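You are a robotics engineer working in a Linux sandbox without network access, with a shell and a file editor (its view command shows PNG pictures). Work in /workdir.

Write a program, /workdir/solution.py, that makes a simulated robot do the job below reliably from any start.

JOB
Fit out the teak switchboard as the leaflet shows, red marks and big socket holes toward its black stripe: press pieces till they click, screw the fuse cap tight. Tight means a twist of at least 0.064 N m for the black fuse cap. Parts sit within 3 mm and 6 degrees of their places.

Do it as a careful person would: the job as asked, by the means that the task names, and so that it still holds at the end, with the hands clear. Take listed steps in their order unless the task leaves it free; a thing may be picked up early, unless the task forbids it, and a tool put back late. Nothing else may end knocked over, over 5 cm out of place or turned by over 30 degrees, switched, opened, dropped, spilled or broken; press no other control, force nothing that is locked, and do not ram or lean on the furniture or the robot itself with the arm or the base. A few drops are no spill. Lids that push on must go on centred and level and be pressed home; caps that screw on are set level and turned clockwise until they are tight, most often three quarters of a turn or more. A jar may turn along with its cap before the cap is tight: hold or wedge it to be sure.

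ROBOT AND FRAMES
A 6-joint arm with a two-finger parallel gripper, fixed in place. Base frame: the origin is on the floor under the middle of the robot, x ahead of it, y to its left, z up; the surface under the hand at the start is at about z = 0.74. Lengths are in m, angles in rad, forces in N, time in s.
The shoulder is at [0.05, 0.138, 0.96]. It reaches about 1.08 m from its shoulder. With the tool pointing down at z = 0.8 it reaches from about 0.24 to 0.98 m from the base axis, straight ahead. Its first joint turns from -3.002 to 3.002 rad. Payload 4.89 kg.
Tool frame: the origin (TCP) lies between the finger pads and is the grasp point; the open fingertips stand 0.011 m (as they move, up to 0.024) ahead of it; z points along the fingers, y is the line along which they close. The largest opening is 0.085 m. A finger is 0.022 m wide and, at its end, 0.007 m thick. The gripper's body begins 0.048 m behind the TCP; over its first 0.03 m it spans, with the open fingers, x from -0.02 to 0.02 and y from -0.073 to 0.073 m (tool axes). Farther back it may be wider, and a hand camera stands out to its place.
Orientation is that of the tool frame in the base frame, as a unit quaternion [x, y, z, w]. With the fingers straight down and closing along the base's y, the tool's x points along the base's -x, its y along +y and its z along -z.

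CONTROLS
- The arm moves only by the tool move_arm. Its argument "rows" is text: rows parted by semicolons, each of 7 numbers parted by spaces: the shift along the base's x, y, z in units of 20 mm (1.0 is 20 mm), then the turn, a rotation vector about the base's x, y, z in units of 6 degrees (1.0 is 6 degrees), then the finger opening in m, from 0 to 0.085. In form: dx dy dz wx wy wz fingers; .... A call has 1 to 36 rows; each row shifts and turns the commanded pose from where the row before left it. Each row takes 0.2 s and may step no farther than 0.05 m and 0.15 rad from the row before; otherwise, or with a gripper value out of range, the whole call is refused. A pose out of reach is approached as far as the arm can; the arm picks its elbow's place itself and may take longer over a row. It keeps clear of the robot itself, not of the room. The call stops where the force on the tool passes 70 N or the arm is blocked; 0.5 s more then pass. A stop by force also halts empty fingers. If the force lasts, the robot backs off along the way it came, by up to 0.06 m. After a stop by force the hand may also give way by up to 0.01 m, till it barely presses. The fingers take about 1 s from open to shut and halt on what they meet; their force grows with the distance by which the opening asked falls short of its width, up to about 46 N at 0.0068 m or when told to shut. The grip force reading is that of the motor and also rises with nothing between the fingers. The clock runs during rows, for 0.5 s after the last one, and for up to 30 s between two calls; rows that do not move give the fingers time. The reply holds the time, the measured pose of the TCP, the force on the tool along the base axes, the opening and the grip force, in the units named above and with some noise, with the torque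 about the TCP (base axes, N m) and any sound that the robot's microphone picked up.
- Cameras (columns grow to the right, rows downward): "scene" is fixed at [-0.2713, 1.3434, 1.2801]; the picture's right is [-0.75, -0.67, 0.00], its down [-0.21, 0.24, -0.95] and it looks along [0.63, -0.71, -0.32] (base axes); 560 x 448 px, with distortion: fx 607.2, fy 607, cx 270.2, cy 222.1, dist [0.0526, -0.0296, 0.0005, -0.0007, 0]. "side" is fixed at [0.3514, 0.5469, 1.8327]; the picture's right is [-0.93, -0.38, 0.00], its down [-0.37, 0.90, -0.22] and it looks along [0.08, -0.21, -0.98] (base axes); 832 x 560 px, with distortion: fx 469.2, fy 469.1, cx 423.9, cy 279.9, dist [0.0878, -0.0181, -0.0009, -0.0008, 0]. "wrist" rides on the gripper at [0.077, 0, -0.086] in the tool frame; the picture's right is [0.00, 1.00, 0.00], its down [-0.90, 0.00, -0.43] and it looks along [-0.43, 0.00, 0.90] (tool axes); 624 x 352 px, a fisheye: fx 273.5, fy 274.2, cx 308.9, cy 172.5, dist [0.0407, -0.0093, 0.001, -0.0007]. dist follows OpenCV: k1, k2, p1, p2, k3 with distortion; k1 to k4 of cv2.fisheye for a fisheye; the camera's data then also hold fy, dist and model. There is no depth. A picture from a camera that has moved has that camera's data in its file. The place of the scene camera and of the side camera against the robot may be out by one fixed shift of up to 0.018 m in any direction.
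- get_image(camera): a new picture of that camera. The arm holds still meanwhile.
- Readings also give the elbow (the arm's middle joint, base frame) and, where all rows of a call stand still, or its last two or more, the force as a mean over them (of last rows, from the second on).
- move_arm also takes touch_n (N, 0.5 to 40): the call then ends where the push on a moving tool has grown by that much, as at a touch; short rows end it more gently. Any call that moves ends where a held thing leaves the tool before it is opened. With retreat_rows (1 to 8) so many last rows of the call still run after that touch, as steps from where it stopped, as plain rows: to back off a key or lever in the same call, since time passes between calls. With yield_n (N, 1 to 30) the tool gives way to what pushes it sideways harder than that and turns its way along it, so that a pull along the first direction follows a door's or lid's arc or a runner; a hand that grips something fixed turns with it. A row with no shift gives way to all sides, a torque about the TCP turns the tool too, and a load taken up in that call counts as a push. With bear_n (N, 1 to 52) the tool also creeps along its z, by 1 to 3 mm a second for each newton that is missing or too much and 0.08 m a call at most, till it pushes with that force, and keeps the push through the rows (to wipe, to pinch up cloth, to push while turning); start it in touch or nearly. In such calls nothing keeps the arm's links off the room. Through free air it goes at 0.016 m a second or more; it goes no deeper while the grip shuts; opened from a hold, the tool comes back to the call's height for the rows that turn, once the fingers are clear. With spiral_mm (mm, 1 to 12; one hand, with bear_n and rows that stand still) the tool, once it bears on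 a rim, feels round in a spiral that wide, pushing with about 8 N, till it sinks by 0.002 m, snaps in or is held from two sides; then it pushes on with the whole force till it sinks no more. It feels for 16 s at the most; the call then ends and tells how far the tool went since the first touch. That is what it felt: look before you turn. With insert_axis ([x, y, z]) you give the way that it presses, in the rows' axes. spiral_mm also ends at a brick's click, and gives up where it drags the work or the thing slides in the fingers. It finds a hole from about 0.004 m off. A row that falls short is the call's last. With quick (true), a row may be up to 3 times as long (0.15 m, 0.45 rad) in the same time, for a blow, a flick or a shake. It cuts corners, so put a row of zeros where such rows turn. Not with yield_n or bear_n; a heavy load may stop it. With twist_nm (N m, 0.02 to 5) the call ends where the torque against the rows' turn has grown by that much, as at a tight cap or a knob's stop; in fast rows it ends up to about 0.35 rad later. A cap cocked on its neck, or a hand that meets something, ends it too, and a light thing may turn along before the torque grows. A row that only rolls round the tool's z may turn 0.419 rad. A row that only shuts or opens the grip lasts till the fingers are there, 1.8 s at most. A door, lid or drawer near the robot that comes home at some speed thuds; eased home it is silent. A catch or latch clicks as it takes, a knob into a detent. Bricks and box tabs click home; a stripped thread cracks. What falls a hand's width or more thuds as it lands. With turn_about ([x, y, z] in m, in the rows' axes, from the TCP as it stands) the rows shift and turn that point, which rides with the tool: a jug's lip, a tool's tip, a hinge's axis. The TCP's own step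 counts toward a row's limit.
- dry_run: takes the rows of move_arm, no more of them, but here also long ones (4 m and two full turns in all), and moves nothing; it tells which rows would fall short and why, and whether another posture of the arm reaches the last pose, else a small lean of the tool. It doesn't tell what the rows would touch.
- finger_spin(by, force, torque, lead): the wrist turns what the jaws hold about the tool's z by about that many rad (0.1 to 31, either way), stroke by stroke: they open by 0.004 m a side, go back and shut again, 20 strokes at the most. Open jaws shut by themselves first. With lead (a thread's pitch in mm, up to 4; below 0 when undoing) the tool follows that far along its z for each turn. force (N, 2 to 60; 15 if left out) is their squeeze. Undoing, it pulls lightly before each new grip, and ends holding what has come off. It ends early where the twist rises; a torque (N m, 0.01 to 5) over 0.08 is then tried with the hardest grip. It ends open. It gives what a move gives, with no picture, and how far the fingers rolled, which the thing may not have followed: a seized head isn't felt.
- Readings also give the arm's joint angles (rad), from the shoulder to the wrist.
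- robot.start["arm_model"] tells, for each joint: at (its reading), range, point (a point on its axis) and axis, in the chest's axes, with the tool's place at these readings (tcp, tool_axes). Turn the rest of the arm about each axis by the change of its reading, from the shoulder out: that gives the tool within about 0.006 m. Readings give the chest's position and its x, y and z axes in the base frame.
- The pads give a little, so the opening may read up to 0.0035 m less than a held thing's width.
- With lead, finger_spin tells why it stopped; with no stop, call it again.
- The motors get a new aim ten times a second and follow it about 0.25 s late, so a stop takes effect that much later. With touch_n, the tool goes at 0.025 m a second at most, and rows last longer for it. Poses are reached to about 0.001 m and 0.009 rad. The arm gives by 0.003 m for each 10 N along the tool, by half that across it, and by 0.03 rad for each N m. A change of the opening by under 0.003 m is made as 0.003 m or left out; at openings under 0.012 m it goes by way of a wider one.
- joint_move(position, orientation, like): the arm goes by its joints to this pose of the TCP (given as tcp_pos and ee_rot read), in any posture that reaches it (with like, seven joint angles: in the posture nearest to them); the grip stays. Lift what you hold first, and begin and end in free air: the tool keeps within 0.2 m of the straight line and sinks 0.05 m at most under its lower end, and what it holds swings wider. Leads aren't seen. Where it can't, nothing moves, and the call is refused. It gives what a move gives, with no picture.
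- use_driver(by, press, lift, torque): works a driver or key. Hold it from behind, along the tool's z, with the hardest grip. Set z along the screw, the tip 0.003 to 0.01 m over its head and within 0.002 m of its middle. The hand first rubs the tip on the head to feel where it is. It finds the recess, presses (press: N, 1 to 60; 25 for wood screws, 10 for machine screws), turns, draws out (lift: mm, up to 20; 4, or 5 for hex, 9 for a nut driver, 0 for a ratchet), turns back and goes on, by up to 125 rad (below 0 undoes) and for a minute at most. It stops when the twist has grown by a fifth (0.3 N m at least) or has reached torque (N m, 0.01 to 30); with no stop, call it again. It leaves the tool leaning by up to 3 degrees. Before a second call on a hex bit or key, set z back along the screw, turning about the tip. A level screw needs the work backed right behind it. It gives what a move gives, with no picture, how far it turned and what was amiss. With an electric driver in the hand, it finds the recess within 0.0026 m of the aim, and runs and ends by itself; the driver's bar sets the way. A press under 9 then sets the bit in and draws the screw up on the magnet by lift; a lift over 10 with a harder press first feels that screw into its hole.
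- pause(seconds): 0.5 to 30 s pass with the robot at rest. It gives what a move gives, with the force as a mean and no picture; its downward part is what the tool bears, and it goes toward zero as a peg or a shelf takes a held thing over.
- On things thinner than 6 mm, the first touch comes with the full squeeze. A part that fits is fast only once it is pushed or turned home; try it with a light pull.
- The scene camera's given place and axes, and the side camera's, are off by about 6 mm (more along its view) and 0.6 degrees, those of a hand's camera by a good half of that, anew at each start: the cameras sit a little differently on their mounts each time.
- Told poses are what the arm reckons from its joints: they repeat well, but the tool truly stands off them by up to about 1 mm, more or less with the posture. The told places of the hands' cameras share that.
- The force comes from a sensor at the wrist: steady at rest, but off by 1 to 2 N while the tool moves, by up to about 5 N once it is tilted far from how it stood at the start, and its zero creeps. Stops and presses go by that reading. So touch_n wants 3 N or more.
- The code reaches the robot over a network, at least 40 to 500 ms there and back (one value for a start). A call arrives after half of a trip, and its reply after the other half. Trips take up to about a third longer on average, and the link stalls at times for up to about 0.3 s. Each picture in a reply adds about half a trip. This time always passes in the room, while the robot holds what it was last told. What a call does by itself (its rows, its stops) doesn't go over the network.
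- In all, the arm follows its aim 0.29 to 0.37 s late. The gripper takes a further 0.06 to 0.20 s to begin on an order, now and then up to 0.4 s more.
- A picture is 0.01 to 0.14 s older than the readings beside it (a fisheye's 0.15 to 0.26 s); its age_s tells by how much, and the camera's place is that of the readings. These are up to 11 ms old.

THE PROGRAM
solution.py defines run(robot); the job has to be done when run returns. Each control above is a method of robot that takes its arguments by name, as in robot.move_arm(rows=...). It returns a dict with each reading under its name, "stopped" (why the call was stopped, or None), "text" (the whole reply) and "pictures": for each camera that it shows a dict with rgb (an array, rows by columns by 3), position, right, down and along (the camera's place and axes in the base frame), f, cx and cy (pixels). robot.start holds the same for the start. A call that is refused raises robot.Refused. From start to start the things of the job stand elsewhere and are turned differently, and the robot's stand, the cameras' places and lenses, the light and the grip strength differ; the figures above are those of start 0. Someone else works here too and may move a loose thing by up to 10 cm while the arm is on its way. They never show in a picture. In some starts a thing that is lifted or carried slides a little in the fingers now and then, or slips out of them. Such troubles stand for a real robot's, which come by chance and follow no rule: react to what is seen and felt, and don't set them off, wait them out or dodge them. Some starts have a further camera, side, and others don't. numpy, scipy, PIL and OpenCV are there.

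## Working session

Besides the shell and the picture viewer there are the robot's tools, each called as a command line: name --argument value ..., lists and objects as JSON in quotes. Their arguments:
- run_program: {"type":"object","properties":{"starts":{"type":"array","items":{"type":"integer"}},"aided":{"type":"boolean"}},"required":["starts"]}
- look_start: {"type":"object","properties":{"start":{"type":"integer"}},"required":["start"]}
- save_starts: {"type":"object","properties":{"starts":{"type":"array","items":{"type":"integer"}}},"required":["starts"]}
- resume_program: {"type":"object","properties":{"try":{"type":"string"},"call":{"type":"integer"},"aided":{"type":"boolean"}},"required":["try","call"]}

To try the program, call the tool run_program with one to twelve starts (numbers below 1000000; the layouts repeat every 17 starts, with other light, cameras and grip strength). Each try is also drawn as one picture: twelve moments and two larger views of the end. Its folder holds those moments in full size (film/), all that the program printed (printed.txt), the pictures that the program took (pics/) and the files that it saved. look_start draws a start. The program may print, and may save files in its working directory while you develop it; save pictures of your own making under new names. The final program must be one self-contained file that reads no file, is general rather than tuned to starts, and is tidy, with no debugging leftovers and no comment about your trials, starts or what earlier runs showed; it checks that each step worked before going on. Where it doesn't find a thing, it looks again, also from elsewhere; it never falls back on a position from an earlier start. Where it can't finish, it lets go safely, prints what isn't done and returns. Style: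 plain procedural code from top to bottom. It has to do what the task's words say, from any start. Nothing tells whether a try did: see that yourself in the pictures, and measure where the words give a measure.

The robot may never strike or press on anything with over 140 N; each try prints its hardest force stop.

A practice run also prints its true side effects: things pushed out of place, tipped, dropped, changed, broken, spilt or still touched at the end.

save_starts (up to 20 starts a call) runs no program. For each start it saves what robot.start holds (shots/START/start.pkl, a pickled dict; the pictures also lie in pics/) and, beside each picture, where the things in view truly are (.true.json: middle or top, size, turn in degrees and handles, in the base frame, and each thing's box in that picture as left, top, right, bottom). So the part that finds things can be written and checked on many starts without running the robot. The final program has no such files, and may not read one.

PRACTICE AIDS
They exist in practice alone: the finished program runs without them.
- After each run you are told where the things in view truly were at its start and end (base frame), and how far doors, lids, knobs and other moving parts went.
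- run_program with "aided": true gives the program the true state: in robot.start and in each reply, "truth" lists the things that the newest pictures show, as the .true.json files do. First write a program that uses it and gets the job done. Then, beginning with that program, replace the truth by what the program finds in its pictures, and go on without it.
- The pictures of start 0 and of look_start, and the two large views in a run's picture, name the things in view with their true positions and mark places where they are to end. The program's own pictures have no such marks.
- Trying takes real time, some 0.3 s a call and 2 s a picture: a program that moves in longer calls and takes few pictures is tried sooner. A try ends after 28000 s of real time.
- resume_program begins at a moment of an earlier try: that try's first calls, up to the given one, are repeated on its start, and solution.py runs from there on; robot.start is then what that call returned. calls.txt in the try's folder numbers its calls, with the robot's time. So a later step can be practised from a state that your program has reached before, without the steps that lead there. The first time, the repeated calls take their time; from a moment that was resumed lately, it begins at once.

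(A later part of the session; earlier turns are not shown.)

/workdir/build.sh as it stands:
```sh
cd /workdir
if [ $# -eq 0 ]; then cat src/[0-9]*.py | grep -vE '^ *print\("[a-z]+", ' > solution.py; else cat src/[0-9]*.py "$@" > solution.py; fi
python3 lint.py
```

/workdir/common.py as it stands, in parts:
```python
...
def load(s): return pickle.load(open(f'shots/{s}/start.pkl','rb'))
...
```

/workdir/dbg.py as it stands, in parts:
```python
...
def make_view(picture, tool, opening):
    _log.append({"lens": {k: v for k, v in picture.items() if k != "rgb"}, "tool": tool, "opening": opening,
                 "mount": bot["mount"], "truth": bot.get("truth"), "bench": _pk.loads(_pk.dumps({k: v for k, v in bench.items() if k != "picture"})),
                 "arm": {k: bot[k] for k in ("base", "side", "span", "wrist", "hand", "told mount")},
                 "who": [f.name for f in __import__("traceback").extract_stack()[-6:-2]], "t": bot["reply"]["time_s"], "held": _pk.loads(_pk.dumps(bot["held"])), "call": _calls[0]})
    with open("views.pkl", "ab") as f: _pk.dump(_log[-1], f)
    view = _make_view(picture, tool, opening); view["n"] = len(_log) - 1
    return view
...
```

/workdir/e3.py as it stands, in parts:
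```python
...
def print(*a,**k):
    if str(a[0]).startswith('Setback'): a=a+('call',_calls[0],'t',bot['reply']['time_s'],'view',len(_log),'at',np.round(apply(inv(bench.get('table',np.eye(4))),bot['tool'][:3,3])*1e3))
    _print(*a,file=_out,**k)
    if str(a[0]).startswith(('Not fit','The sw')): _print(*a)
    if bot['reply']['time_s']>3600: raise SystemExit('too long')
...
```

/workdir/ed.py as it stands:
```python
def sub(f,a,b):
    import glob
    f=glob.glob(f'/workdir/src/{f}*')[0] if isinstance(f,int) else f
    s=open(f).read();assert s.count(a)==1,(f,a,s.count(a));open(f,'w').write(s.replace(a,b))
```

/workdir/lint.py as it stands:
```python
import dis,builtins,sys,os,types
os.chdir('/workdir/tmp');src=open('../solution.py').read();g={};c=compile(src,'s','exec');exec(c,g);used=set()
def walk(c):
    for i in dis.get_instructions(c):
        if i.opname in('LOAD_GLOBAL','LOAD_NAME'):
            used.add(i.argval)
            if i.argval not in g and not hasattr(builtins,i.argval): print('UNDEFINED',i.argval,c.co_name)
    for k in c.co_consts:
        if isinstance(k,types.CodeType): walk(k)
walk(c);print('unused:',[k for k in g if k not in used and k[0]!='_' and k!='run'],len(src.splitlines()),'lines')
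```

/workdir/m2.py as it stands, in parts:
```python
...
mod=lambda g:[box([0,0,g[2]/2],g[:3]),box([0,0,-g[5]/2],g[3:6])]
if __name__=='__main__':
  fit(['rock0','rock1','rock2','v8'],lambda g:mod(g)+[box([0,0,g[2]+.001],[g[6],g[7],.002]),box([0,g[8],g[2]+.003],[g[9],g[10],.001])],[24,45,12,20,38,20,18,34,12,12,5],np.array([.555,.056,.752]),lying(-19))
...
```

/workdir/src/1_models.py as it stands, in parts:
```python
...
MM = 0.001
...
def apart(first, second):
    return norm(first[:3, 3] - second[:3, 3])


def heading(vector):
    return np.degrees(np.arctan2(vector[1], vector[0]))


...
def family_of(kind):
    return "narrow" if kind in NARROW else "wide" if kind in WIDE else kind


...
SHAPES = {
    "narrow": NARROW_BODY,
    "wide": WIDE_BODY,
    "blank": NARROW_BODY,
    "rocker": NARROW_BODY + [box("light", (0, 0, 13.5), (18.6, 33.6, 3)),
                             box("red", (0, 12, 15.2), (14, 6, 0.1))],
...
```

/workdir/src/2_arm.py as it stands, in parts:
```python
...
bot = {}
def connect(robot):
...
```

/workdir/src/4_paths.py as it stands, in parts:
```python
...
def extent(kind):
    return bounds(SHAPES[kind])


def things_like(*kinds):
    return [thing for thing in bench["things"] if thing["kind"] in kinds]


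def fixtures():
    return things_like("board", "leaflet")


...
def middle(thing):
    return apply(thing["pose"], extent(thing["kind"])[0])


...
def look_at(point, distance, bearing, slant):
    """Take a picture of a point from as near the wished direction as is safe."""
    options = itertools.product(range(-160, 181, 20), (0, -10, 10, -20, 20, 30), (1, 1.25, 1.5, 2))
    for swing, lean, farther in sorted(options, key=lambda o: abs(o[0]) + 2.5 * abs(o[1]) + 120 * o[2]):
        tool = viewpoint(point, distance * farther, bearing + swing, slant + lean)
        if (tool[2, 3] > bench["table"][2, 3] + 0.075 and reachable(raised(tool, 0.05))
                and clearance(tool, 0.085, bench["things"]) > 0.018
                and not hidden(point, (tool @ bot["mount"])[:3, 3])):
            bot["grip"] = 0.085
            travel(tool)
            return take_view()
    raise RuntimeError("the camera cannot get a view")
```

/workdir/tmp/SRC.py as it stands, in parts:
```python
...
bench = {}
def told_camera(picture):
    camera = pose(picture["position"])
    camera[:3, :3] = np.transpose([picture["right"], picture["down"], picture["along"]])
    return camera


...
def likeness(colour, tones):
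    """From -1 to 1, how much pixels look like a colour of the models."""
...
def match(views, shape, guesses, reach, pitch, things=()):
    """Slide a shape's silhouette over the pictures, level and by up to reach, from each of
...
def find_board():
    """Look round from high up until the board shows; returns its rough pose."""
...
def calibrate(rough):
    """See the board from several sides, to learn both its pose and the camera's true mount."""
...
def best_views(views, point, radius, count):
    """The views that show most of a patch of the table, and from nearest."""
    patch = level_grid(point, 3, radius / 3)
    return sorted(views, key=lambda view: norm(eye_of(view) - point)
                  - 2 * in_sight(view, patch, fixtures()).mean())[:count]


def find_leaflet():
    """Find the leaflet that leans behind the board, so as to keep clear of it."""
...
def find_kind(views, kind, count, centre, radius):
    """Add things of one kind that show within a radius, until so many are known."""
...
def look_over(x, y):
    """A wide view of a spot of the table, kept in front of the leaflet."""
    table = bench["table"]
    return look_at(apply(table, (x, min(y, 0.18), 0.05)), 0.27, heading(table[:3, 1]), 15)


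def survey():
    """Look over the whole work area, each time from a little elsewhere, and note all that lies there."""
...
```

View /workdir/tmp/end_025.png

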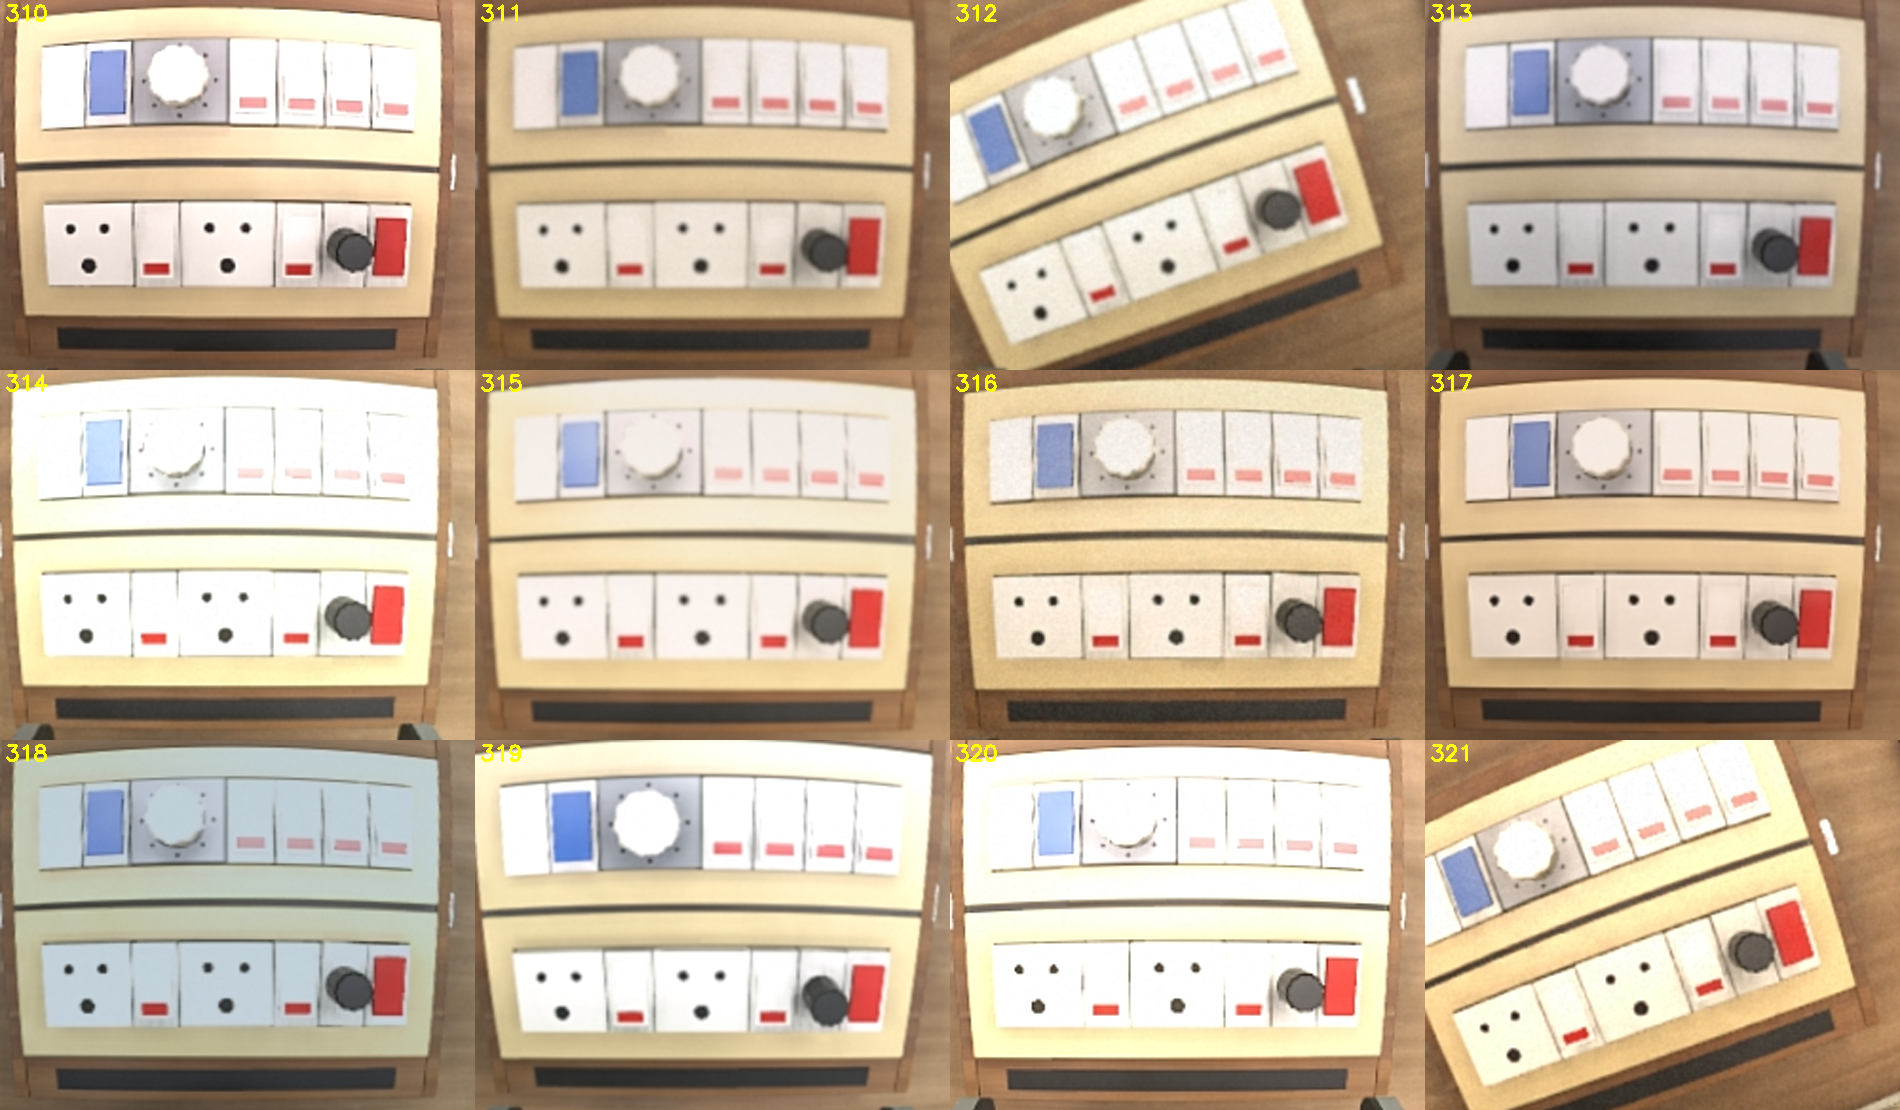

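View /workdir/tmp/fuse_025.png

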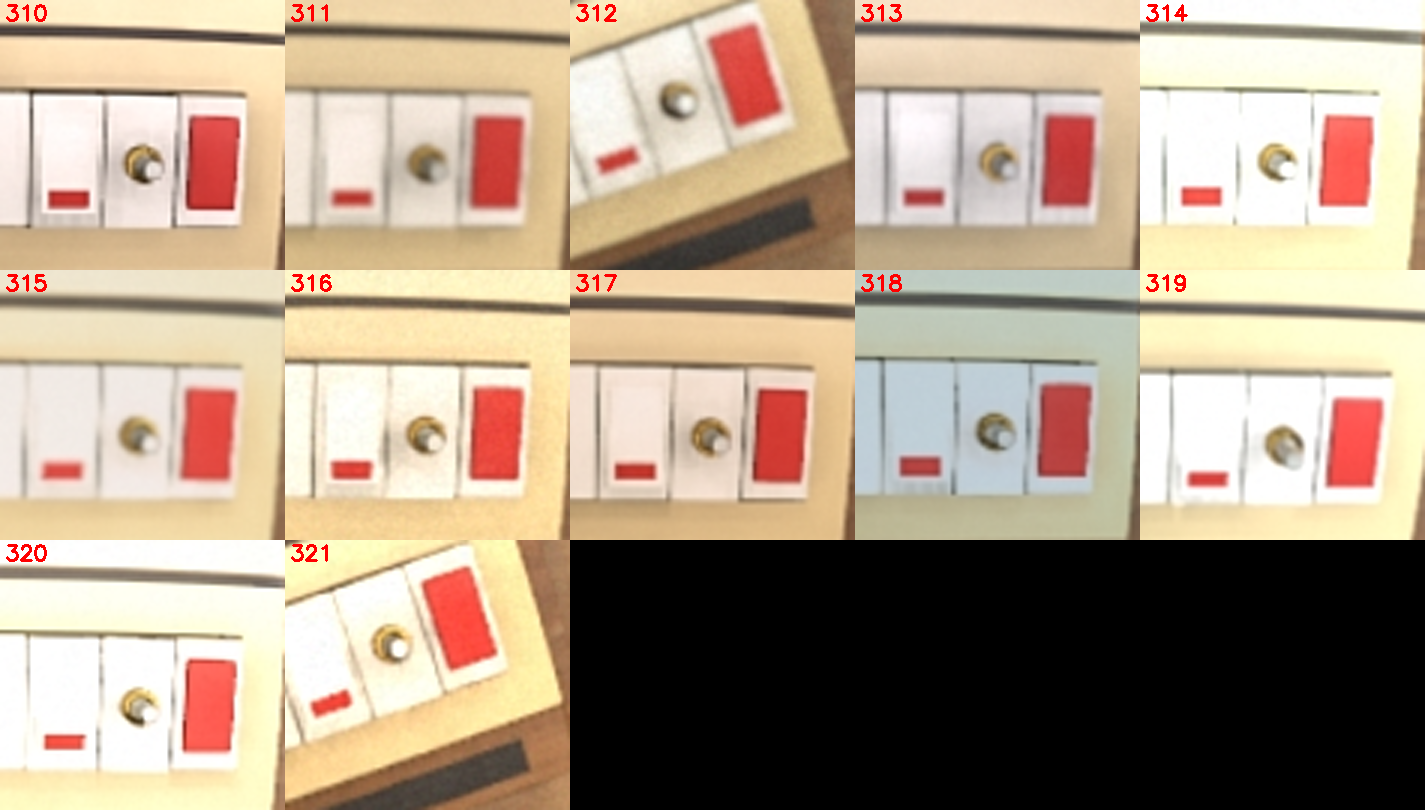

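```bash
cd /workdir && cat runs/025_start314/pics/637_wrist.json | tr -d '\n ' ; echo; cat replay.py; cat reg.py; cat dbg.py; python - <<'E'
import cv2,json,numpy as np,solution as S
ims=[]
for n in ('635','637','639','661','684','751'):
    p=f'runs/025_start314/pics/{n}_wrist.png'
    bgr=cv2.imread(p); v=S.make_view({'rgb':bgr[...,::-1]},None,0)
    l=S.likeness('beige',v['tones'])
    ims.append(np.vstack([bgr,cv2.cvtColor(np.uint8(l*127+128),cv2.COLOR_GRAY2BGR)]))
cv2.imwrite('tmp/f314.png',cv2.resize(np.vstack([np.hstack(ims[:3]),np.hstack(ims[3:])]),None,fx=.8,fy=.8,interpolation=cv2.INTER_AREA))
E
```

```text
{"position":[0.6032,0.5788,1.0285],"right":[-0.0022,1.0,-0.0017],"down":[0.9043,0.0027,0.4268],"along":[0.4268,-0.0007,-0.9043],"f":273.5,"cx":308.9,"cy":172.5,"fy":274.2,"dist":[0.0407,-0.0093,0.001,-0.0007],"model":"fisheye","age_s":0.19}
import glob,pickle,json,os,sys,time
src=''.join(open(f).read() for f in sorted(glob.glob('/workdir/src/[0-9]*.py')))
exec(compile(src,'SRC','exec'))
open('/workdir/tmp/SRC.py','w').write(src)
bot.update(blocked=[],held=None)
from common import truth,save
np.set_printoptions(suppress=True,linewidth=200,precision=1)
def load_run(d):
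    f=open(d+'/views.pkl','rb');log=[]
    while f.peek(1): log.append(pickle.load(f))
    if isinstance(log[0],list): log=log[0]
    pics=sorted(glob.glob(d+'/pics/*_wrist.png'),key=lambda p:int(os.path.basename(p).split('_')[0]))
    for e,p in zip(log[::-1],pics[::-1]): e['file']=p
    return log
def view_of(e,state=True):
    if state: bot.update(e['arm']);bot['mount']=e['mount'];bench.clear();bench.update(pickle.loads(pickle.dumps(e['bench'])))
    return make_view({**e['lens'],'rgb':cv2.imread(e['file'])[...,::-1]},e['tool'],e['opening'])
def overlay(view,things,k=2,crop=None):
    im=cv2.resize(np.ascontiguousarray(view['lens']['rgb']),None,fx=k,fy=k,interpolation=cv2.INTER_CUBIC)
    for t in things:
        for q in project(view,outline(SHAPES[t['kind']],t['pose'],eye_of(view))[0]):
            if np.all(abs(q)<3000): cv2.circle(im,tuple(int(round(a)) for a in (q+.5)*k-.5),1 if k>2.5 else 0,t.get('col',(0,255,0)),-1)
    if crop is not None:
        p,h=crop;u=(project(view,p)+.5)*k;im=cv2.getRectSubPix(im,(h,h),(float(int(u[0]))+.5,float(int(u[1]))+.5))
    return im
def sheet(ims,n,path='tmp/a.png'):
    ims=list(ims)
    while len(ims)%n: ims.append(ims[0]*0)
    save(path,np.vstack([np.hstack(ims[i:i+n]) for i in range(0,len(ims),n)]))
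NAMES={'socket module':'socket','rocker switch module':'rocker','fan regulator':'regulator','blue bell push':'bell','blank module':'blank','red pilot lamp':'lamp','fuse holder':'holder','beige cover frame':'frame','cartridge fuse':'fuse'}
def true_thing(e):
    k=NAMES[e['name']];P=pose(e['centre'],'ZY',(e['yaw'],-e['tilt']))
    return {'kind':k,'pose':P@shift(z=-e['size'][2]/2+(0 if k in('frame','fuse') else .02))}
def load_state(d,c):
    st,b=pickle.load(open(f'runs/{d}/state_{c}.pkl','rb'));bot.update(st);bench.clear();bench.update(b)
def ideal(s):
    load_state('013_start0',51);T=truth(s);f=[e for e in T if 'cartridge' in e['name']][0]
    tb=pose((*f['centre'][:2],.74),'Z',f['yaw'])@shift(.27,.13);bench['table']=tb;bench['board']=raised(tb,.045)
    bench['edges']=ConvexHull(apply(tb,[(-.5,-.22,0),(.68,-.22,0),(.68,.34,0),(-.5,.34,0)])[:,:2]).equations
    th=[{'kind':'board','pose':bench['board']}]
    for e in T:
        t=true_thing(e)
        if t['kind']=='frame': t['pose']=pose(e['centre'],'ZX',(e['yaw'],-e['tilt']))@shift(z=-.0031)
        elif t['kind']!='fuse': t['pose'][2,3]=.74+(.012 if e['tilt'] else .02)
        th.append(t)
    bench['things']=th
import os;os.environ['OMP_NUM_THREADS']=os.environ['OPENBLAS_NUM_THREADS']='1'
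exec(open('replay.py').read());cv2.setNumThreads(1)
from multiprocessing import Pool
NAMES.update({'regulator knob':'knob','black fuse cap':'cap','fuse cap':'cap'})
def truths(es): return list({tuple(e['centre']):e for l in es for e in l['truth'] or [] if e['name'] in NAMES and 'centre' in e}.values())
def one(d):
    L=load_run(d);out=[];n=0;sh=[]
    S=[e for e in L if 'survey' in e['who']][:11]
    if 's' in sys.argv[1]:
        V=[view_of(e) for e in S];it=iter(V);globals()['look_at']=lambda *a:next(it);survey();T=truths(L[:30]);Ti=inv(bench['table'])
        for t in things_like(*LOOSE):
            e=min(T,key=lambda e:norm(e['centre']-middle(t)))
            if (norm(e['centre']-middle(t))>.009 or family_of(NAMES[e['name']])!=t['kind']) and t['kind'] not in('knob','cap'): out.append(('FP',t['kind'],apply(Ti,middle(t))*1e3))
        c=[len(things_like(k)) for k in ('narrow','wide','frame','knob','cap','block')]
        if c!=[10,3,2,1,1,1]: out.append(('count',c))
    if 'i' in sys.argv[1]:
      for i in range(1,min(len(L)-1,130)):
        if 'inspect' in L[i]['who'] and 'inspect' in L[i+1]['who']:
            bot['mount']=L[i]['mount'];C=[L[j]['tool']@bot['mount'] for j in (i,i+1)];P=[t for t in L[i]['bench']['things'] if t['kind'] in LOOSE and all(norm(apply(inv(c),middle(t))[:2])<.006 for c in C)]
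            if not P or (n>8 and '206' in d and '020' in d): continue
            V=[view_of(L[j]) for j in (i,i+1)];p=min(things_like(*LOOSE),key=lambda t:apart(t['pose'],P[0]['pose']));T=truths(L[i+1:i+2])
            e=min(T,key=lambda e:norm(e['centre']-middle(p)));there=norm(e['centre']-middle(p))<.02;f=study(V,p);n+=1
            if p['kind'] in('knob','cap') and not there:
                if not f or f['kind']!=p['kind'] or tilt(f['pose'])>5: out.append((i,p['kind'],f and f['kind']))
            elif bool(f)!=there or (f and (f['kind']!=NAMES[e['name']] or norm(e['centre']-middle(f))>.003)): out.append((i,e['name'],there,f and f['kind']))
            if f: sh.append((match(V,SHAPES[family_of(f['kind'])],[f['pose']],.001,.001)[1],f['support']))
    return d[-3:],n,np.min(sh,axis=0)*100 if sh else '',out
with Pool(2) as p:
    for r in p.imap(one,[d for a in sys.argv[2:] for d in sorted(glob.glob(f'runs/{a}*'))]): print(*r)


# ---- development hooks
import pickle as _pk
np.set_printoptions(suppress=True, linewidth=200, precision=2, legacy="1.25")
_log = []
_make_view = make_view
def make_view(picture, tool, opening):
    _log.append({"lens": {k: v for k, v in picture.items() if k != "rgb"}, "tool": tool, "opening": opening,
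                 "mount": bot["mount"], "truth": bot.get("truth"), "bench": _pk.loads(_pk.dumps({k: v for k, v in bench.items() if k != "picture"})),
                 "arm": {k: bot[k] for k in ("base", "side", "span", "wrist", "hand", "told mount")},
                 "who": [f.name for f in __import__("traceback").extract_stack()[-6:-2]], "t": bot["reply"]["time_s"], "held": _pk.loads(_pk.dumps(bot["held"])), "call": _calls[0]})
    with open("views.pkl", "ab") as f: _pk.dump(_log[-1], f)
    view = _make_view(picture, tool, opening); view["n"] = len(_log) - 1
    return view
_calls = [0]
class _Count:
    def __init__(s, r): s.r = r; s.start = r.start; s.Refused = r.Refused
    def __getattr__(s, n):
        f = getattr(s.r, n)
        def g(**k):
            _calls[0] += 1
            r = f(**k)
            if n == 'get_image': bot['truth'] = r.get('truth')
            else:
                extra = [l for l in r['text'].split('\n') if not l.startswith(('time_s','tcp_pos','ee_rot','ft_force','mean force','torque','width','grasp_force','joint','elbow','chest')) and 'stops so far' not in l]
                if extra and 'as much as was asked' not in str(extra): print('   >', _calls[0], r['ft_force'], ' / '.join(extra)[:260])
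            return r
        return g
def snap(name):
    st = {k: v for k, v in bot.items() if k not in ("robot", "reply")}
    st["reply"] = {k: v for k, v in bot["reply"].items() if k != "pictures"}
    _pk.dump((st, bench), open(f"state_{_calls[0]}.pkl", "wb"))
    print(f"== {name} call {_calls[0]} t {bot['reply']['time_s']}")
_out = open("log.txt", "w", buffering=1)
_print = print
def print(*a, **k): _print(*a, file=_out, **k)
```

View /workdir/tmp/f314.png

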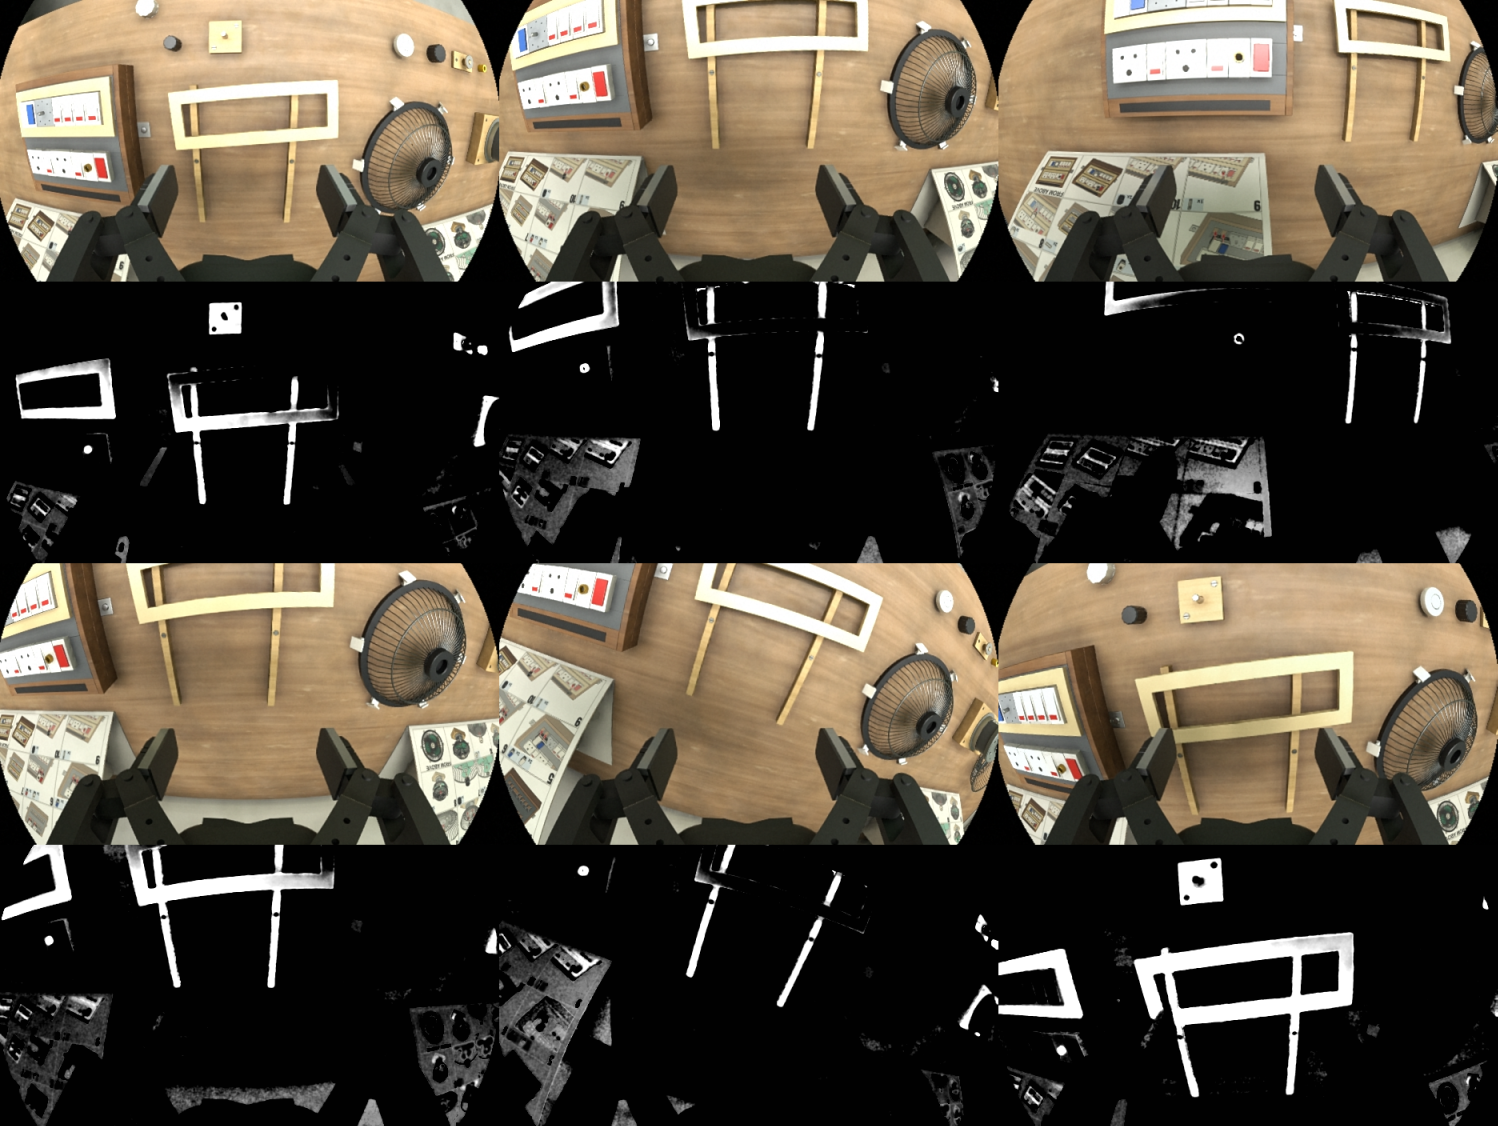

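```bash
cd /workdir && cp -r src src_025 && cat > reg2.py <<'E'
import os;os.environ['OMP_NUM_THREADS']=os.environ['OPENBLAS_NUM_THREADS']='1'
exec(open('replay.py').read());cv2.setNumThreads(1)
from multiprocessing import Pool
class R: start=pickle.load(open('shots/0/start.pkl','rb'))
GAIN=[1.0]
def pics(d): return sorted(glob.glob(d+'/pics/*_wrist.png'),key=lambda p:int(os.path.basename(p).split('_')[0]))
def vw(p):
    pic={**json.load(open(p[:-3]+'json')),'rgb':np.uint8(np.clip(cv2.imread(p)[...,::-1]*GAIN[0],0,255))}
    v=make_view(pic,told_camera(pic)@inv(bot['told mount']),.085);v['file']=p;return v
def prep(d):
    connect(R);P=[p for p in pics(d) if not p.endswith('000_wrist.png')];it=iter(P);g=globals();used=[]
    def nx(*a): used.append(vw(next(it)));return used[-1]
    g['take_view']=g['look_at']=nx;g['move']=lambda *a:None
    calibrate(find_board());e=.785-bench['board'][2,3]
    for k in('board','table'): bench[k][2,3]+=e
    num=[int(os.path.basename(p).split('_')[0]) for p in P];k=next(i for i in range(4,20) if num[i]-num[i-1]>=6)
    it=iter(P[k:]);find_leaflet();survey();return used[-11:]
def one(d):
    try: V=prep(d)
    except Exception as e: return d[-3:],repr(e)
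    c=[len(things_like(k)) for k in ('narrow','wide','frame','knob','cap','block','leaflet')]
    sh=[round(100*match(best_views(V,middle(t),.12,2),SHAPES[t['kind']],[t['pose']],.002,.002)[1]) for t in things_like('frame','block')]
    if GAIN[0]==1: pickle.dump((dict(bench),bot['mount'],[v['file'] for v in V]),open(f'tmp/prep_{d[-3:]}.pkl','wb'))
    return d[-3:],c if c!=[10,3,2,1,1,1,1] else 'ok',sh
if __name__=='__main__':
    GAIN[0]=float(sys.argv[1])
    with Pool(2) as p:
        for r in p.imap(one,[d for a in sys.argv[2:] for d in sorted(glob.glob(f'runs/{a}*'))]): print(*r)
E
time python reg2.py 1 024 025
```

```text
300 ok [92, 88, 78]
301 ok [85, 85, 75]
302 ok [89, 84, 81]
303 ok [93, 87, 71]
304 ok [96, 81, 81]
305 ok [93, 88, 80]
306 ok [93, 84, 82]
307 ok [90, 92, 74]
308 ok [93, 87, 73]
309 ok [86, 89, 65]
310 ok [95, 81, 83]
311 ok [88, 88, 75]
312 ok [85, 90, 76]
313 ok [95, 90, 83]
314 [10, 3, 1, 1, 1, 1, 1] [85, 79]
315 ok [90, 90, 82]
316 ok [86, 81, 78]
317 ok [90, 83, 69]
318 ok [94, 87, 84]
319 ok [92, 89, 76]
320 ok [84, 63, 86]
321 ok [92, 82, 90]
real	5m6.260s
user	9m42.430s
sys	0m1.183s
```

```bash
cd /workdir && python - <<'E'
import cv2,glob,os,numpy as np,solution as S
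np.set_printoptions(precision=2,suppress=True,linewidth=200)
def show(p,pts):
    bgr=cv2.imread(p); v=S.make_view({'rgb':bgr[...,::-1]},None,0); b=cv2.blur(bgr,(3,3))
    print(p[9:],' | '.join(f"{b[y,x,::-1]} {v['tones'][y,x]} {S.likeness('beige',v['tones'][y,x]):.1f}" for x,y in pts))
show('runs/025_start314/pics/635_wrist.png',[(320,109),(320,172),(300,230)])
show('runs/025_start314/pics/637_wrist.png',[(350,55),(240,30),(300,230)])
show('runs/025_start314/pics/684_wrist.png',[(360,20),(340,65),(300,230)])
for d in sorted(glob.glob('runs/02[45]_start*')):
    p=sorted(glob.glob(d+'/pics/*_wrist.png'),key=lambda s:int(s.split('/')[-1].split('_')[0]))[-1]
    if d[-3:] not in ('304','312','321'): show(p,[(310,29),(310,97)])
E
```

```text
start314/pics/635_wrist.png [255 255 255] [ 0.   -0.09  0.39] -1.0 | [254 255 212] [0.4  0.09 0.58] 1.0 | [142 116  84] [ 1.12  0.02 -0.08] -1.0
start314/pics/637_wrist.png [255 255 255] [ 0.   -0.1   0.57] -1.0 | [255 255 255] [-0.   -0.11  0.58] -1.0 | [124 101  72] [ 1.08  0.02 -0.15] -1.0
start314/pics/684_wrist.png [185 158 123] [ 0.84 -0.01  0.1 ] -1.0 | [255 255 255] [-0.   -0.1   0.53] -1.0 | [129 104  73] [ 1.16  0.03 -0.16] -1.0
start300/pics/777_wrist.png [255 250 211] [0.36 0.11 0.69] 0.8 | [254 242 196] [0.48 0.12 0.47] 1.0
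start301/pics/857_wrist.png [233 225 208] [0.25 0.03 0.68] 0.3 | [228 213 188] [0.43 0.04 0.65] 0.7
start302/pics/780_wrist.png [254 249 213] [0.29 0.02 0.68] 0.3 | [234 206 147] [0.77 0.09 0.23] 0.9
start303/pics/743_wrist.png [211 197 162] [0.43 0.04 0.65] 0.6 | [225 207 167] [0.49 0.04 0.35] 0.5
start305/pics/803_wrist.png [253 240 204] [0.36 0.07 0.63] 0.8 | [254 233 190] [0.48 0.08 0.35] 1.0
start306/pics/737_wrist.png [255 244 208] [0.41 0.05 0.74] 0.9 | [254 235 195] [0.54 0.05 0.68] 0.8
start307/pics/835_wrist.png [233 210 180] [0.49 0.01 0.61] 0.1 | [211 184 140] [0.78 0.09 0.22] 0.9
start308/pics/767_wrist.png [255 255 216] [0.3  0.12 0.67] 0.5 | [255 219 164] [0.79 0.09 0.22] 0.9
start309/pics/764_wrist.png [255 255 236] [ 0.14 -0.02  0.67] -0.7 | [255 248 208] [0.37 0.05 0.65] 0.8
start310/pics/836_wrist.png [255 254 210] [0.37 0.16 0.68] 0.8 | [255 232 189] [0.57 0.09 0.35] 1.0
start311/pics/888_wrist.png [233 208 168] [0.58 0.03 0.61] 0.3 | [231 205 161] [0.65 0.05 0.27] 0.2
start313/pics/755_wrist.png [223 205 180] [0.48 0.03 0.71] 0.5 | [212 192 166] [0.54 0.04 0.52] 0.6
start314/pics/850_wrist.png [255 254 255] [-0.   -0.11  0.45] -1.0 | [254 255 255] [-0.   -0.1   0.48] -1.0
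start315/pics/819_wrist.png [241 235 227] [ 0.11 -0.08  0.58] -1.0 | [247 238 214] [ 0.26 -0.02  0.63] -0.6
start316/pics/857_wrist.png [239 225 189] [0.39 0.01 0.63] 0.0 | [250 230 188] [0.47 0.02 0.37] -0.0
start317/pics/774_wrist.png [246 217 177] [0.53 0.02 0.58] 0.1 | [240 208 164] [0.61 0.03 0.3 ] -0.1
start318/pics/750_wrist.png [192 206 206] [-0.19 -0.01  0.62] -1.0 | [193 204 192] [0.01 0.03 0.59] -0.9
start319/pics/790_wrist.png [255 255 238] [0.16 0.01 0.65] -0.2 | [254 235 188] [0.69 0.08 0.56] 1.0
start320/pics/767_wrist.png [254 255 254] [-0.   -0.06  0.45] -1.0 | [255 255 255] [ 0.   -0.07  0.49] -1.0
```

```bash
cd /workdir && grep -n "look_over\|\"beige\": " src/*.py && python - <<'E'
from ed import sub
sub(3,'''    lightness = bright + 1.4 * np.clip(warm, 0, 0.8)
''','''    lightness = bright + 1.4 * np.clip(warm, 0, 0.8)
    # Where the light glares off a frame, its beige turns white.
    beige = np.min([(bright + 4 * yellow - 0.45) / 0.15, (yellow - 0.01) / 0.05, (warm - 0.2) / 0.2], 0)
    glare = np.minimum((bright - 0.25) / 0.1, (0.55 - warm) / 0.2)
''')
sub(3,'''"beige": ((bright + 4 * yellow - 0.45) / 0.15, (yellow - 0.01) / 0.05, (warm - 0.2) / 0.2),''','''"beige": (np.maximum(beige, np.minimum(glare, 0.7)),),''')
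sub(5,'def look_over(x, y):','def look_over(x, y, slant=15):')
sub(5,'0.27, heading(table[:3, 1]), 15)','0.27, heading(table[:3, 1]), slant)')
sub(5,'''    offset = 0.03 * (bench["surveys"] % 3 - 1)
''','''    offset, slant = 0.03 * (bench["surveys"] % 3 - 1), (32, 15)[bench["surveys"] % 2]
''')
sub(5,'look_over(x + offset, y) for','look_over(x + offset, y, slant) for')
E
cat > reg3.py <<'E'
import sys;ARG=sys.argv;__name__='x';exec(open('reg2.py').read());__name__='__main__'
def two(d):
    b,m,F=pickle.load(open(f'tmp/prep_{d[-3:]}.pkl','rb'));connect(R);bot['mount']=m;out=[]
    for g in map(float,ARG[1].split(',')):
        GAIN[0]=g;bench.clear();bench.update(b);ref=things_like('frame');bench['things']=fixtures();V=[vw(f) for f in F]
        find_kind(V,'frame',4,bench['table'][:3,3],1.0)
        out.append([(round(1e3*min(norm(middle(t)-middle(r)) for r in ref)),round(100*match(best_views(V,middle(t),.12,2),SHAPES['frame'],[t['pose']],.002,.002)[1]),round(100*t['support'])) for t in things_like('frame')])
    return d[-3:],*out
with Pool(2) as p:
    for r in p.imap(two,[d for a in ARG[2:] for d in sorted(glob.glob(f'runs/{a}*'))]): print(*r)
E
time python reg3.py 1,1.25 024 025
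```

```text
src/3_vision.py:92:             "beige": ((bright + 4 * yellow - 0.45) / 0.15, (yellow - 0.01) / 0.05, (warm - 0.2) / 0.2),
src/6_survey.py:148:def look_over(x, y):
src/6_survey.py:160:    views = [look_over(x + offset, y) for x, y in spots]
src/6_survey.py:255:    views = [look_over(x - 0.04, y - 0.03), look_over(x + 0.04, y + 0.08)]
300 [(0, 92, 84), (0, 88, 77)] [(0, 95, 84), (0, 83, 77)]
301 [(0, 85, 75), (0, 87, 70)] [(0, 86, 76), (0, 80, 71)]
302 [(0, 89, 84), (0, 84, 83)] [(1, 94, 75), (0, 88, 82)]
303 [(0, 93, 67), (0, 87, 65)] [(1, 97, 71), (0, 89, 67)]
304 [(0, 96, 67), (0, 81, 69)] [(0, 85, 69), (0, 78, 70)]
305 [(0, 93, 67), (0, 88, 67)] [(0, 95, 66), (1, 89, 72)]
306 [(0, 93, 79), (0, 84, 73)] [(0, 93, 80), (0, 82, 79)]
307 [(0, 90, 81), (0, 92, 79)] [(0, 94, 80), (0, 95, 80)]
308 [(0, 93, 80), (0, 87, 77)] [(1, 89, 68), (1, 87, 71)]
309 [(0, 86, 77), (0, 89, 83)] [(0, 86, 83), (1, 85, 76)]
310 [(0, 95, 76), (0, 81, 77)] [(0, 92, 76), (0, 78, 76)]
311 [(0, 88, 69), (0, 88, 70)] [(0, 90, 70), (0, 89, 71)]
312 [(0, 85, 80), (0, 90, 77)] [(1, 89, 74), (0, 95, 69)]
313 [(0, 95, 74), (0, 90, 67)] [(0, 95, 76), (1, 86, 71)]
314 [(0, 85, 84), (196, 63, 77)] [(0, 69, 84), (196, 53, 76)]
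315 [(0, 90, 76), (0, 90, 69)] [(0, 89, 69), (0, 89, 68)]
316 [(0, 86, 76), (0, 81, 77)] [(0, 95, 76), (0, 86, 78)]
317 [(0, 90, 81), (0, 84, 77)] [(0, 93, 81), (0, 89, 78)]
318 [(0, 94, 82), (0, 87, 79)] [(0, 89, 83), (0, 87, 80)]
319 [(0, 92, 84), (0, 89, 85)] [(0, 73, 83), (0, 73, 83)]
320 [(0, 89, 75), (0, 73, 73)] [(0, 71, 71), (0, 55, 72)]
321 [(0, 92, 83), (0, 82, 80)] [(0, 92, 74), (0, 86, 81), (5, 91, 79)]Traceback (most recent call last):
  File "<stdin>", line 9, in <module>
  File "/workdir/ed.py", line 4, in sub
    s=open(f).read();assert s.count(a)==1,(f,a,s.count(a));open(f,'w').write(s.replace(a,b))
                            ^^^^^^^^^^^^^
AssertionError: ('/workdir/src/5_find.py', 'def look_over(x, y):', 0)

real	3m51.167s
user	6m57.329s
sys	0m0.874s
```

```bash
cd /workdir && python - <<'E'
from ed import sub
sub(6,'def look_over(x, y):','def look_over(x, y, slant=15):')
sub(6,'0.27, heading(table[:3, 1]), 15)','0.27, heading(table[:3, 1]), slant)')
sub(6,'''    offset = 0.03 * (bench["surveys"] % 3 - 1)
''','''    offset, slant = 0.03 * (bench["surveys"] % 3 - 1), (32, 15)[bench["surveys"] % 2]
''')
sub(6,'look_over(x + offset, y) for','look_over(x + offset, y, slant) for')
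sub(6,'''        known = any(family_of(thing["kind"]) == family and apart(place, thing["pose"]) < 5 * MM
                    for thing in things)
''','''        known = any(apart(place, thing["pose"]) < norm(extent(family)[1]) / 4
                    for thing in things if family_of(thing["kind"]) == family)
''')
E
diff -r src src_025; sh build.sh; timeout 560 python reg.py i 021
```

```text
diff -r src/3_vision.py src_025/3_vision.py
85,87d84
<     # Where the light glares off a frame, its beige turns white.
<     beige = np.min([(bright + 4 * yellow - 0.45) / 0.15, (yellow - 0.01) / 0.05, (warm - 0.2) / 0.2], 0)
<     glare = np.minimum((bright - 0.25) / 0.1, (0.55 - warm) / 0.2)
95c92
<              "beige": (np.maximum(beige, np.minimum(glare, 0.7)),),
---
>              "beige": ((bright + 4 * yellow - 0.45) / 0.15, (yellow - 0.01) / 0.05, (warm - 0.2) / 0.2),
diff -r src/6_survey.py src_025/6_survey.py
97,98c97,98
<         known = any(apart(place, thing["pose"]) < norm(extent(family)[1]) / 4
<                     for thing in things if family_of(thing["kind"]) == family)
---
>         known = any(family_of(thing["kind"]) == family and apart(place, thing["pose"]) < 5 * MM
>                     for thing in things)
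148c148
< def look_over(x, y, slant=15):
---
> def look_over(x, y):
151c151
<     return look_at(apply(table, (x, min(y, 0.18), 0.05)), 0.27, heading(table[:3, 1]), slant)
---
>     return look_at(apply(table, (x, min(y, 0.18), 0.05)), 0.27, heading(table[:3, 1]), 15)
157c157
<     offset, slant = 0.03 * (bench["surveys"] % 3 - 1), (32, 15)[bench["surveys"] % 2]
---
>     offset = 0.03 * (bench["surveys"] % 3 - 1)
160c160
<     views = [look_over(x + offset, y, slant) for x, y in spots]
---
>     views = [look_over(x + offset, y) for x, y in spots]
unused: [] 1615 lines
bore -0.001908958 0
200 31 [37.2 74.5] [(35, 'blank module', np.True_, 'narrow'), (46, 'blank module', np.True_, 'narrow'), (59, 'blank module', np.True_, 'narrow'), (72, 'blank module', np.True_, 'narrow'), (79, 'blank module', np.True_, 'narrow'), (88, 'blank module', np.True_, 'narrow'), (95, 'blank module', np.True_, 'narrow'), (107, 'blank module', np.True_, 'narrow'), (111, 'blank module', np.True_, 'narrow')]
205 29 [46.5 70.6] []
208 32 [47.3 74.6] [(35, 'rocker switch module', np.True_, 'narrow'), (45, 'rocker switch module', np.True_, 'narrow'), (57, 'rocker switch module', np.True_, 'narrow'), (69, 'rocker switch module', np.True_, 'narrow'), (81, 'rocker switch module', np.True_, 'narrow'), (90, 'rocker switch module', np.True_, 'narrow'), (91, 'rocker switch module', np.True_, 'narrow'), (92, 'rocker switch module', np.True_, 'narrow')]
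210 30 [48.1 68.9] [(46, 'rocker switch module', np.True_, 'narrow'), (56, 'rocker switch module', np.True_, 'narrow'), (63, 'rocker switch module', np.True_, 'narrow'), (76, 'rocker switch module', np.True_, 'narrow'), (83, 'rocker switch module', np.True_, 'narrow'), (90, 'rocker switch module', np.True_, 'narrow'), (94, 'rocker switch module', np.True_, 'narrow')]
211 26 [44.7 72.7] []
212 26 [46.9 77.3] []
213 31 [46.5 68.7] [(50, 'rocker switch module', np.True_, 'narrow'), (57, 'rocker switch module', np.True_, 'narrow'), (76, 'rocker switch module', np.True_, 'narrow'), (83, 'rocker switch module', np.True_, 'narrow'), (84, 'rocker switch module', np.True_, 'narrow'), (85, 'rocker switch module', np.True_, 'narrow')]
214 30 [45.1 71.6] [(45, 'red pilot lamp', np.True_, 'narrow'), (52, 'red pilot lamp', np.True_, 'narrow'), (63, 'red pilot lamp', np.True_, 'narrow'), (81, 'red pilot lamp', np.True_, 'narrow'), (116, 'red pilot lamp', np.True_, 'narrow'), (117, 'red pilot lamp', np.True_, 'narrow'), (118, 'red pilot lamp', np.True_, 'narrow')]
215 28 [44.6 70.2] []
216 30 [43.4 67.6] [(46, 'rocker switch module', np.True_, 'narrow'), (70, 'rocker switch module', np.True_, 'narrow'), (72, 'blue bell push', np.True_, None), (81, 'rocker switch module', np.True_, 'narrow'), (90, 'rocker switch module', np.True_, 'narrow'), (91, 'rocker switch module', np.True_, 'narrow'), (92, 'rocker switch module', np.True_, 'narrow'), (113, 'blue bell push', np.True_, None)]
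```

```bash
cd /workdir && timeout 570 python reg2.py 1.2 024 025
```

```text
300 ok [96, 87, 91]
301 ok [86, 81, 82]
302 ok [93, 88, 87]
303 ok [97, 88, 81]
304 ok [88, 80, 85]
305 ok [95, 88, 87]
306 ok [95, 82, 88]
307 ok [93, 94, 79]
308 ok [93, 91, 86]
309 ok [90, 86, 72]
310 ok [95, 80, 87]
311 ok [90, 89, 76]
312 ok [88, 94, 83]
313 ok [96, 85, 85]
314 [10, 3, 2, 1, 1, 0, 1] [74, 53]
315 ok [93, 93, 87]
316 [11, 3, 2, 1, 1, 1, 1] [94, 85, 89]
317 ok [92, 90, 81]
318 ok [92, 87, 84]
319 ok [75, 76, 85]
320 [10, 3, 2, 1, 1, 0, 1] [75, 57]
321 [11, 10, 2, 4, 3, 1, 0] [95, 85, 92]
```

```bash
cd /workdir && cat > reg4.py <<'E'
import sys;ARG=sys.argv;__name__='x';exec(open('reg2.py').read());__name__='__main__'
_m=match;LOG=[]
def match(*a,**k):
    r=_m(*a,**k);LOG.append(round(100*r[1]));return r
def two(d):
    b,m,F=pickle.load(open(f'tmp/prep_{d[-3:]}.pkl','rb'));connect(R);bot['mount']=m;out=[];P=pics(d);k=P.index(F[0])
    for g in map(float,ARG[1].split(',')):
        GAIN[0]=g;bench.clear();bench.update(b);ref=things_like('leaflet')[0];bench['things']=things_like('board');it=itertools.cycle(P[k-3:k])
        globals()['look_at']=lambda *a:vw(next(it));LOG.clear();find_leaflet()
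        out.append((LOG[:],[round(1e3*apart(t['pose'],ref['pose'])) for t in things_like('leaflet')]))
    L=inv(bench['table'])@ref['pose']
    return d[-3:],L[:3,3]*1e3,round(heading(L[:3,0])),*out
with Pool(2) as p:
    for r in p.imap(two,[d for a in ARG[2:] for d in sorted(glob.glob(f'runs/{a}*'))]): print(*r)
E
python reg4.py 0.8,1,1.1,1.2 024 025; sed 's#/workdir/src/#/workdir/src_025/#' replay.py > tmp/replay_old.py; sed "s#open('replay.py')#open('tmp/replay_old.py')#" reg.py > reg_old.py; python reg_old.py i 021_start216 | cut -c1-500; rm reg_old.py
```

```text
300 [ -7.2 232.1   1.7] 0 ([88], [0]) ([88], [0]) ([88], [0]) ([88], [0])
301 [ -8.6 169.4   1.8] 0 ([88], [0]) ([88], [0]) ([88], [0]) ([88], [0])
302 [-34.7 220.8   2.4] 1 ([87], [0]) ([87], [0]) ([87], [0]) ([87], [0])
303 [-38.3 214.    2.1] 3 ([82], [0]) ([82], [0]) ([82], [0]) ([82], [0])
304 [ -5.2 183.2   2. ] 1 ([91], [0]) ([91], [0]) ([91], [0]) ([91], [1])
305 [  6.2 226.4   1.6] 1 ([84], [0]) ([84], [0]) ([84], [0]) ([84], [0])
306 [ 17.  163.3   1.5] 0 ([82], [0]) ([82], [0]) ([82], [10]) ([81], [31])
307 [ 40.2 229.5   2.5] 1 ([87], [0]) ([87], [0]) ([87], [0]) ([87], [0])
308 [ -2.  220.8   1.6] -2 ([91], [0]) ([91], [0]) ([91], [0]) ([91], [0])
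309 [  7.9 220.7   1. ] 4 ([90], [0]) ([90], [0]) ([90], [0]) ([90], [0])
310 [ 54.4 238.1   1.8] 0 ([89], [0]) ([89], [0]) ([89], [0]) ([89], [0])
311 [ 47.2 221.5   1.3] 2 ([88], [0]) ([88], [0]) ([88], [0]) ([88], [0])
312 [ -2.  212.9   1.6] 0 ([89], [0]) ([89], [0]) ([89], [0]) ([89], [0])
313 [ 21.7 229.5   1.8] 2 ([92], [0]) ([92], [0]) ([92], [0]) ([92], [0])
314 [112.4 178.1   1.2] 1 ([92], [0]) ([92], [0]) ([92], [0]) ([92], [0])
315 [ 20.4 214.4   1.7] 0 ([81], [0]) ([81], [0]) ([81], [1]) ([81], [1])
316 [-42.1 208.9   2.3] -4 ([82], [0]) ([82], [0]) ([82], [0]) ([82], [0])
317 [ -8.4 232.1   1.5] 0 ([85], [0]) ([86], [0]) ([86], [0]) ([86], [0])
318 [ -8.6 169.1   1.2] 0 ([90], [0]) ([90], [0]) ([90], [0]) ([90], [0])
319 [-35.7 221.2   1.5] 1 ([90], [0]) ([90], [0]) ([90], [0]) ([90], [0])
320 [-39.1 214.5   2.7] 3 ([85], [0]) ([85], [0]) ([85], [0]) ([85], [0])
321 [ -6.  183.9   2.1] 1 ([79], [0]) ([79], [0]) ([79], [0]) ([79], [0])
216 30 [43.4 67.6] [(46, 'rocker switch module', np.True_, 'narrow'), (70, 'rocker switch module', np.True_, 'narrow'), (72, 'blue bell push', np.True_, None), (81, 'rocker switch module', np.True_, 'narrow'), (90, 'rocker switch module', np.True_, 'narrow'), (91, 'rocker switch module', np.True_, 'narrow'), (92, 'rocker switch module', np.True_, 'narrow'), (113, 'blue bell push', np.True_, None)]
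```

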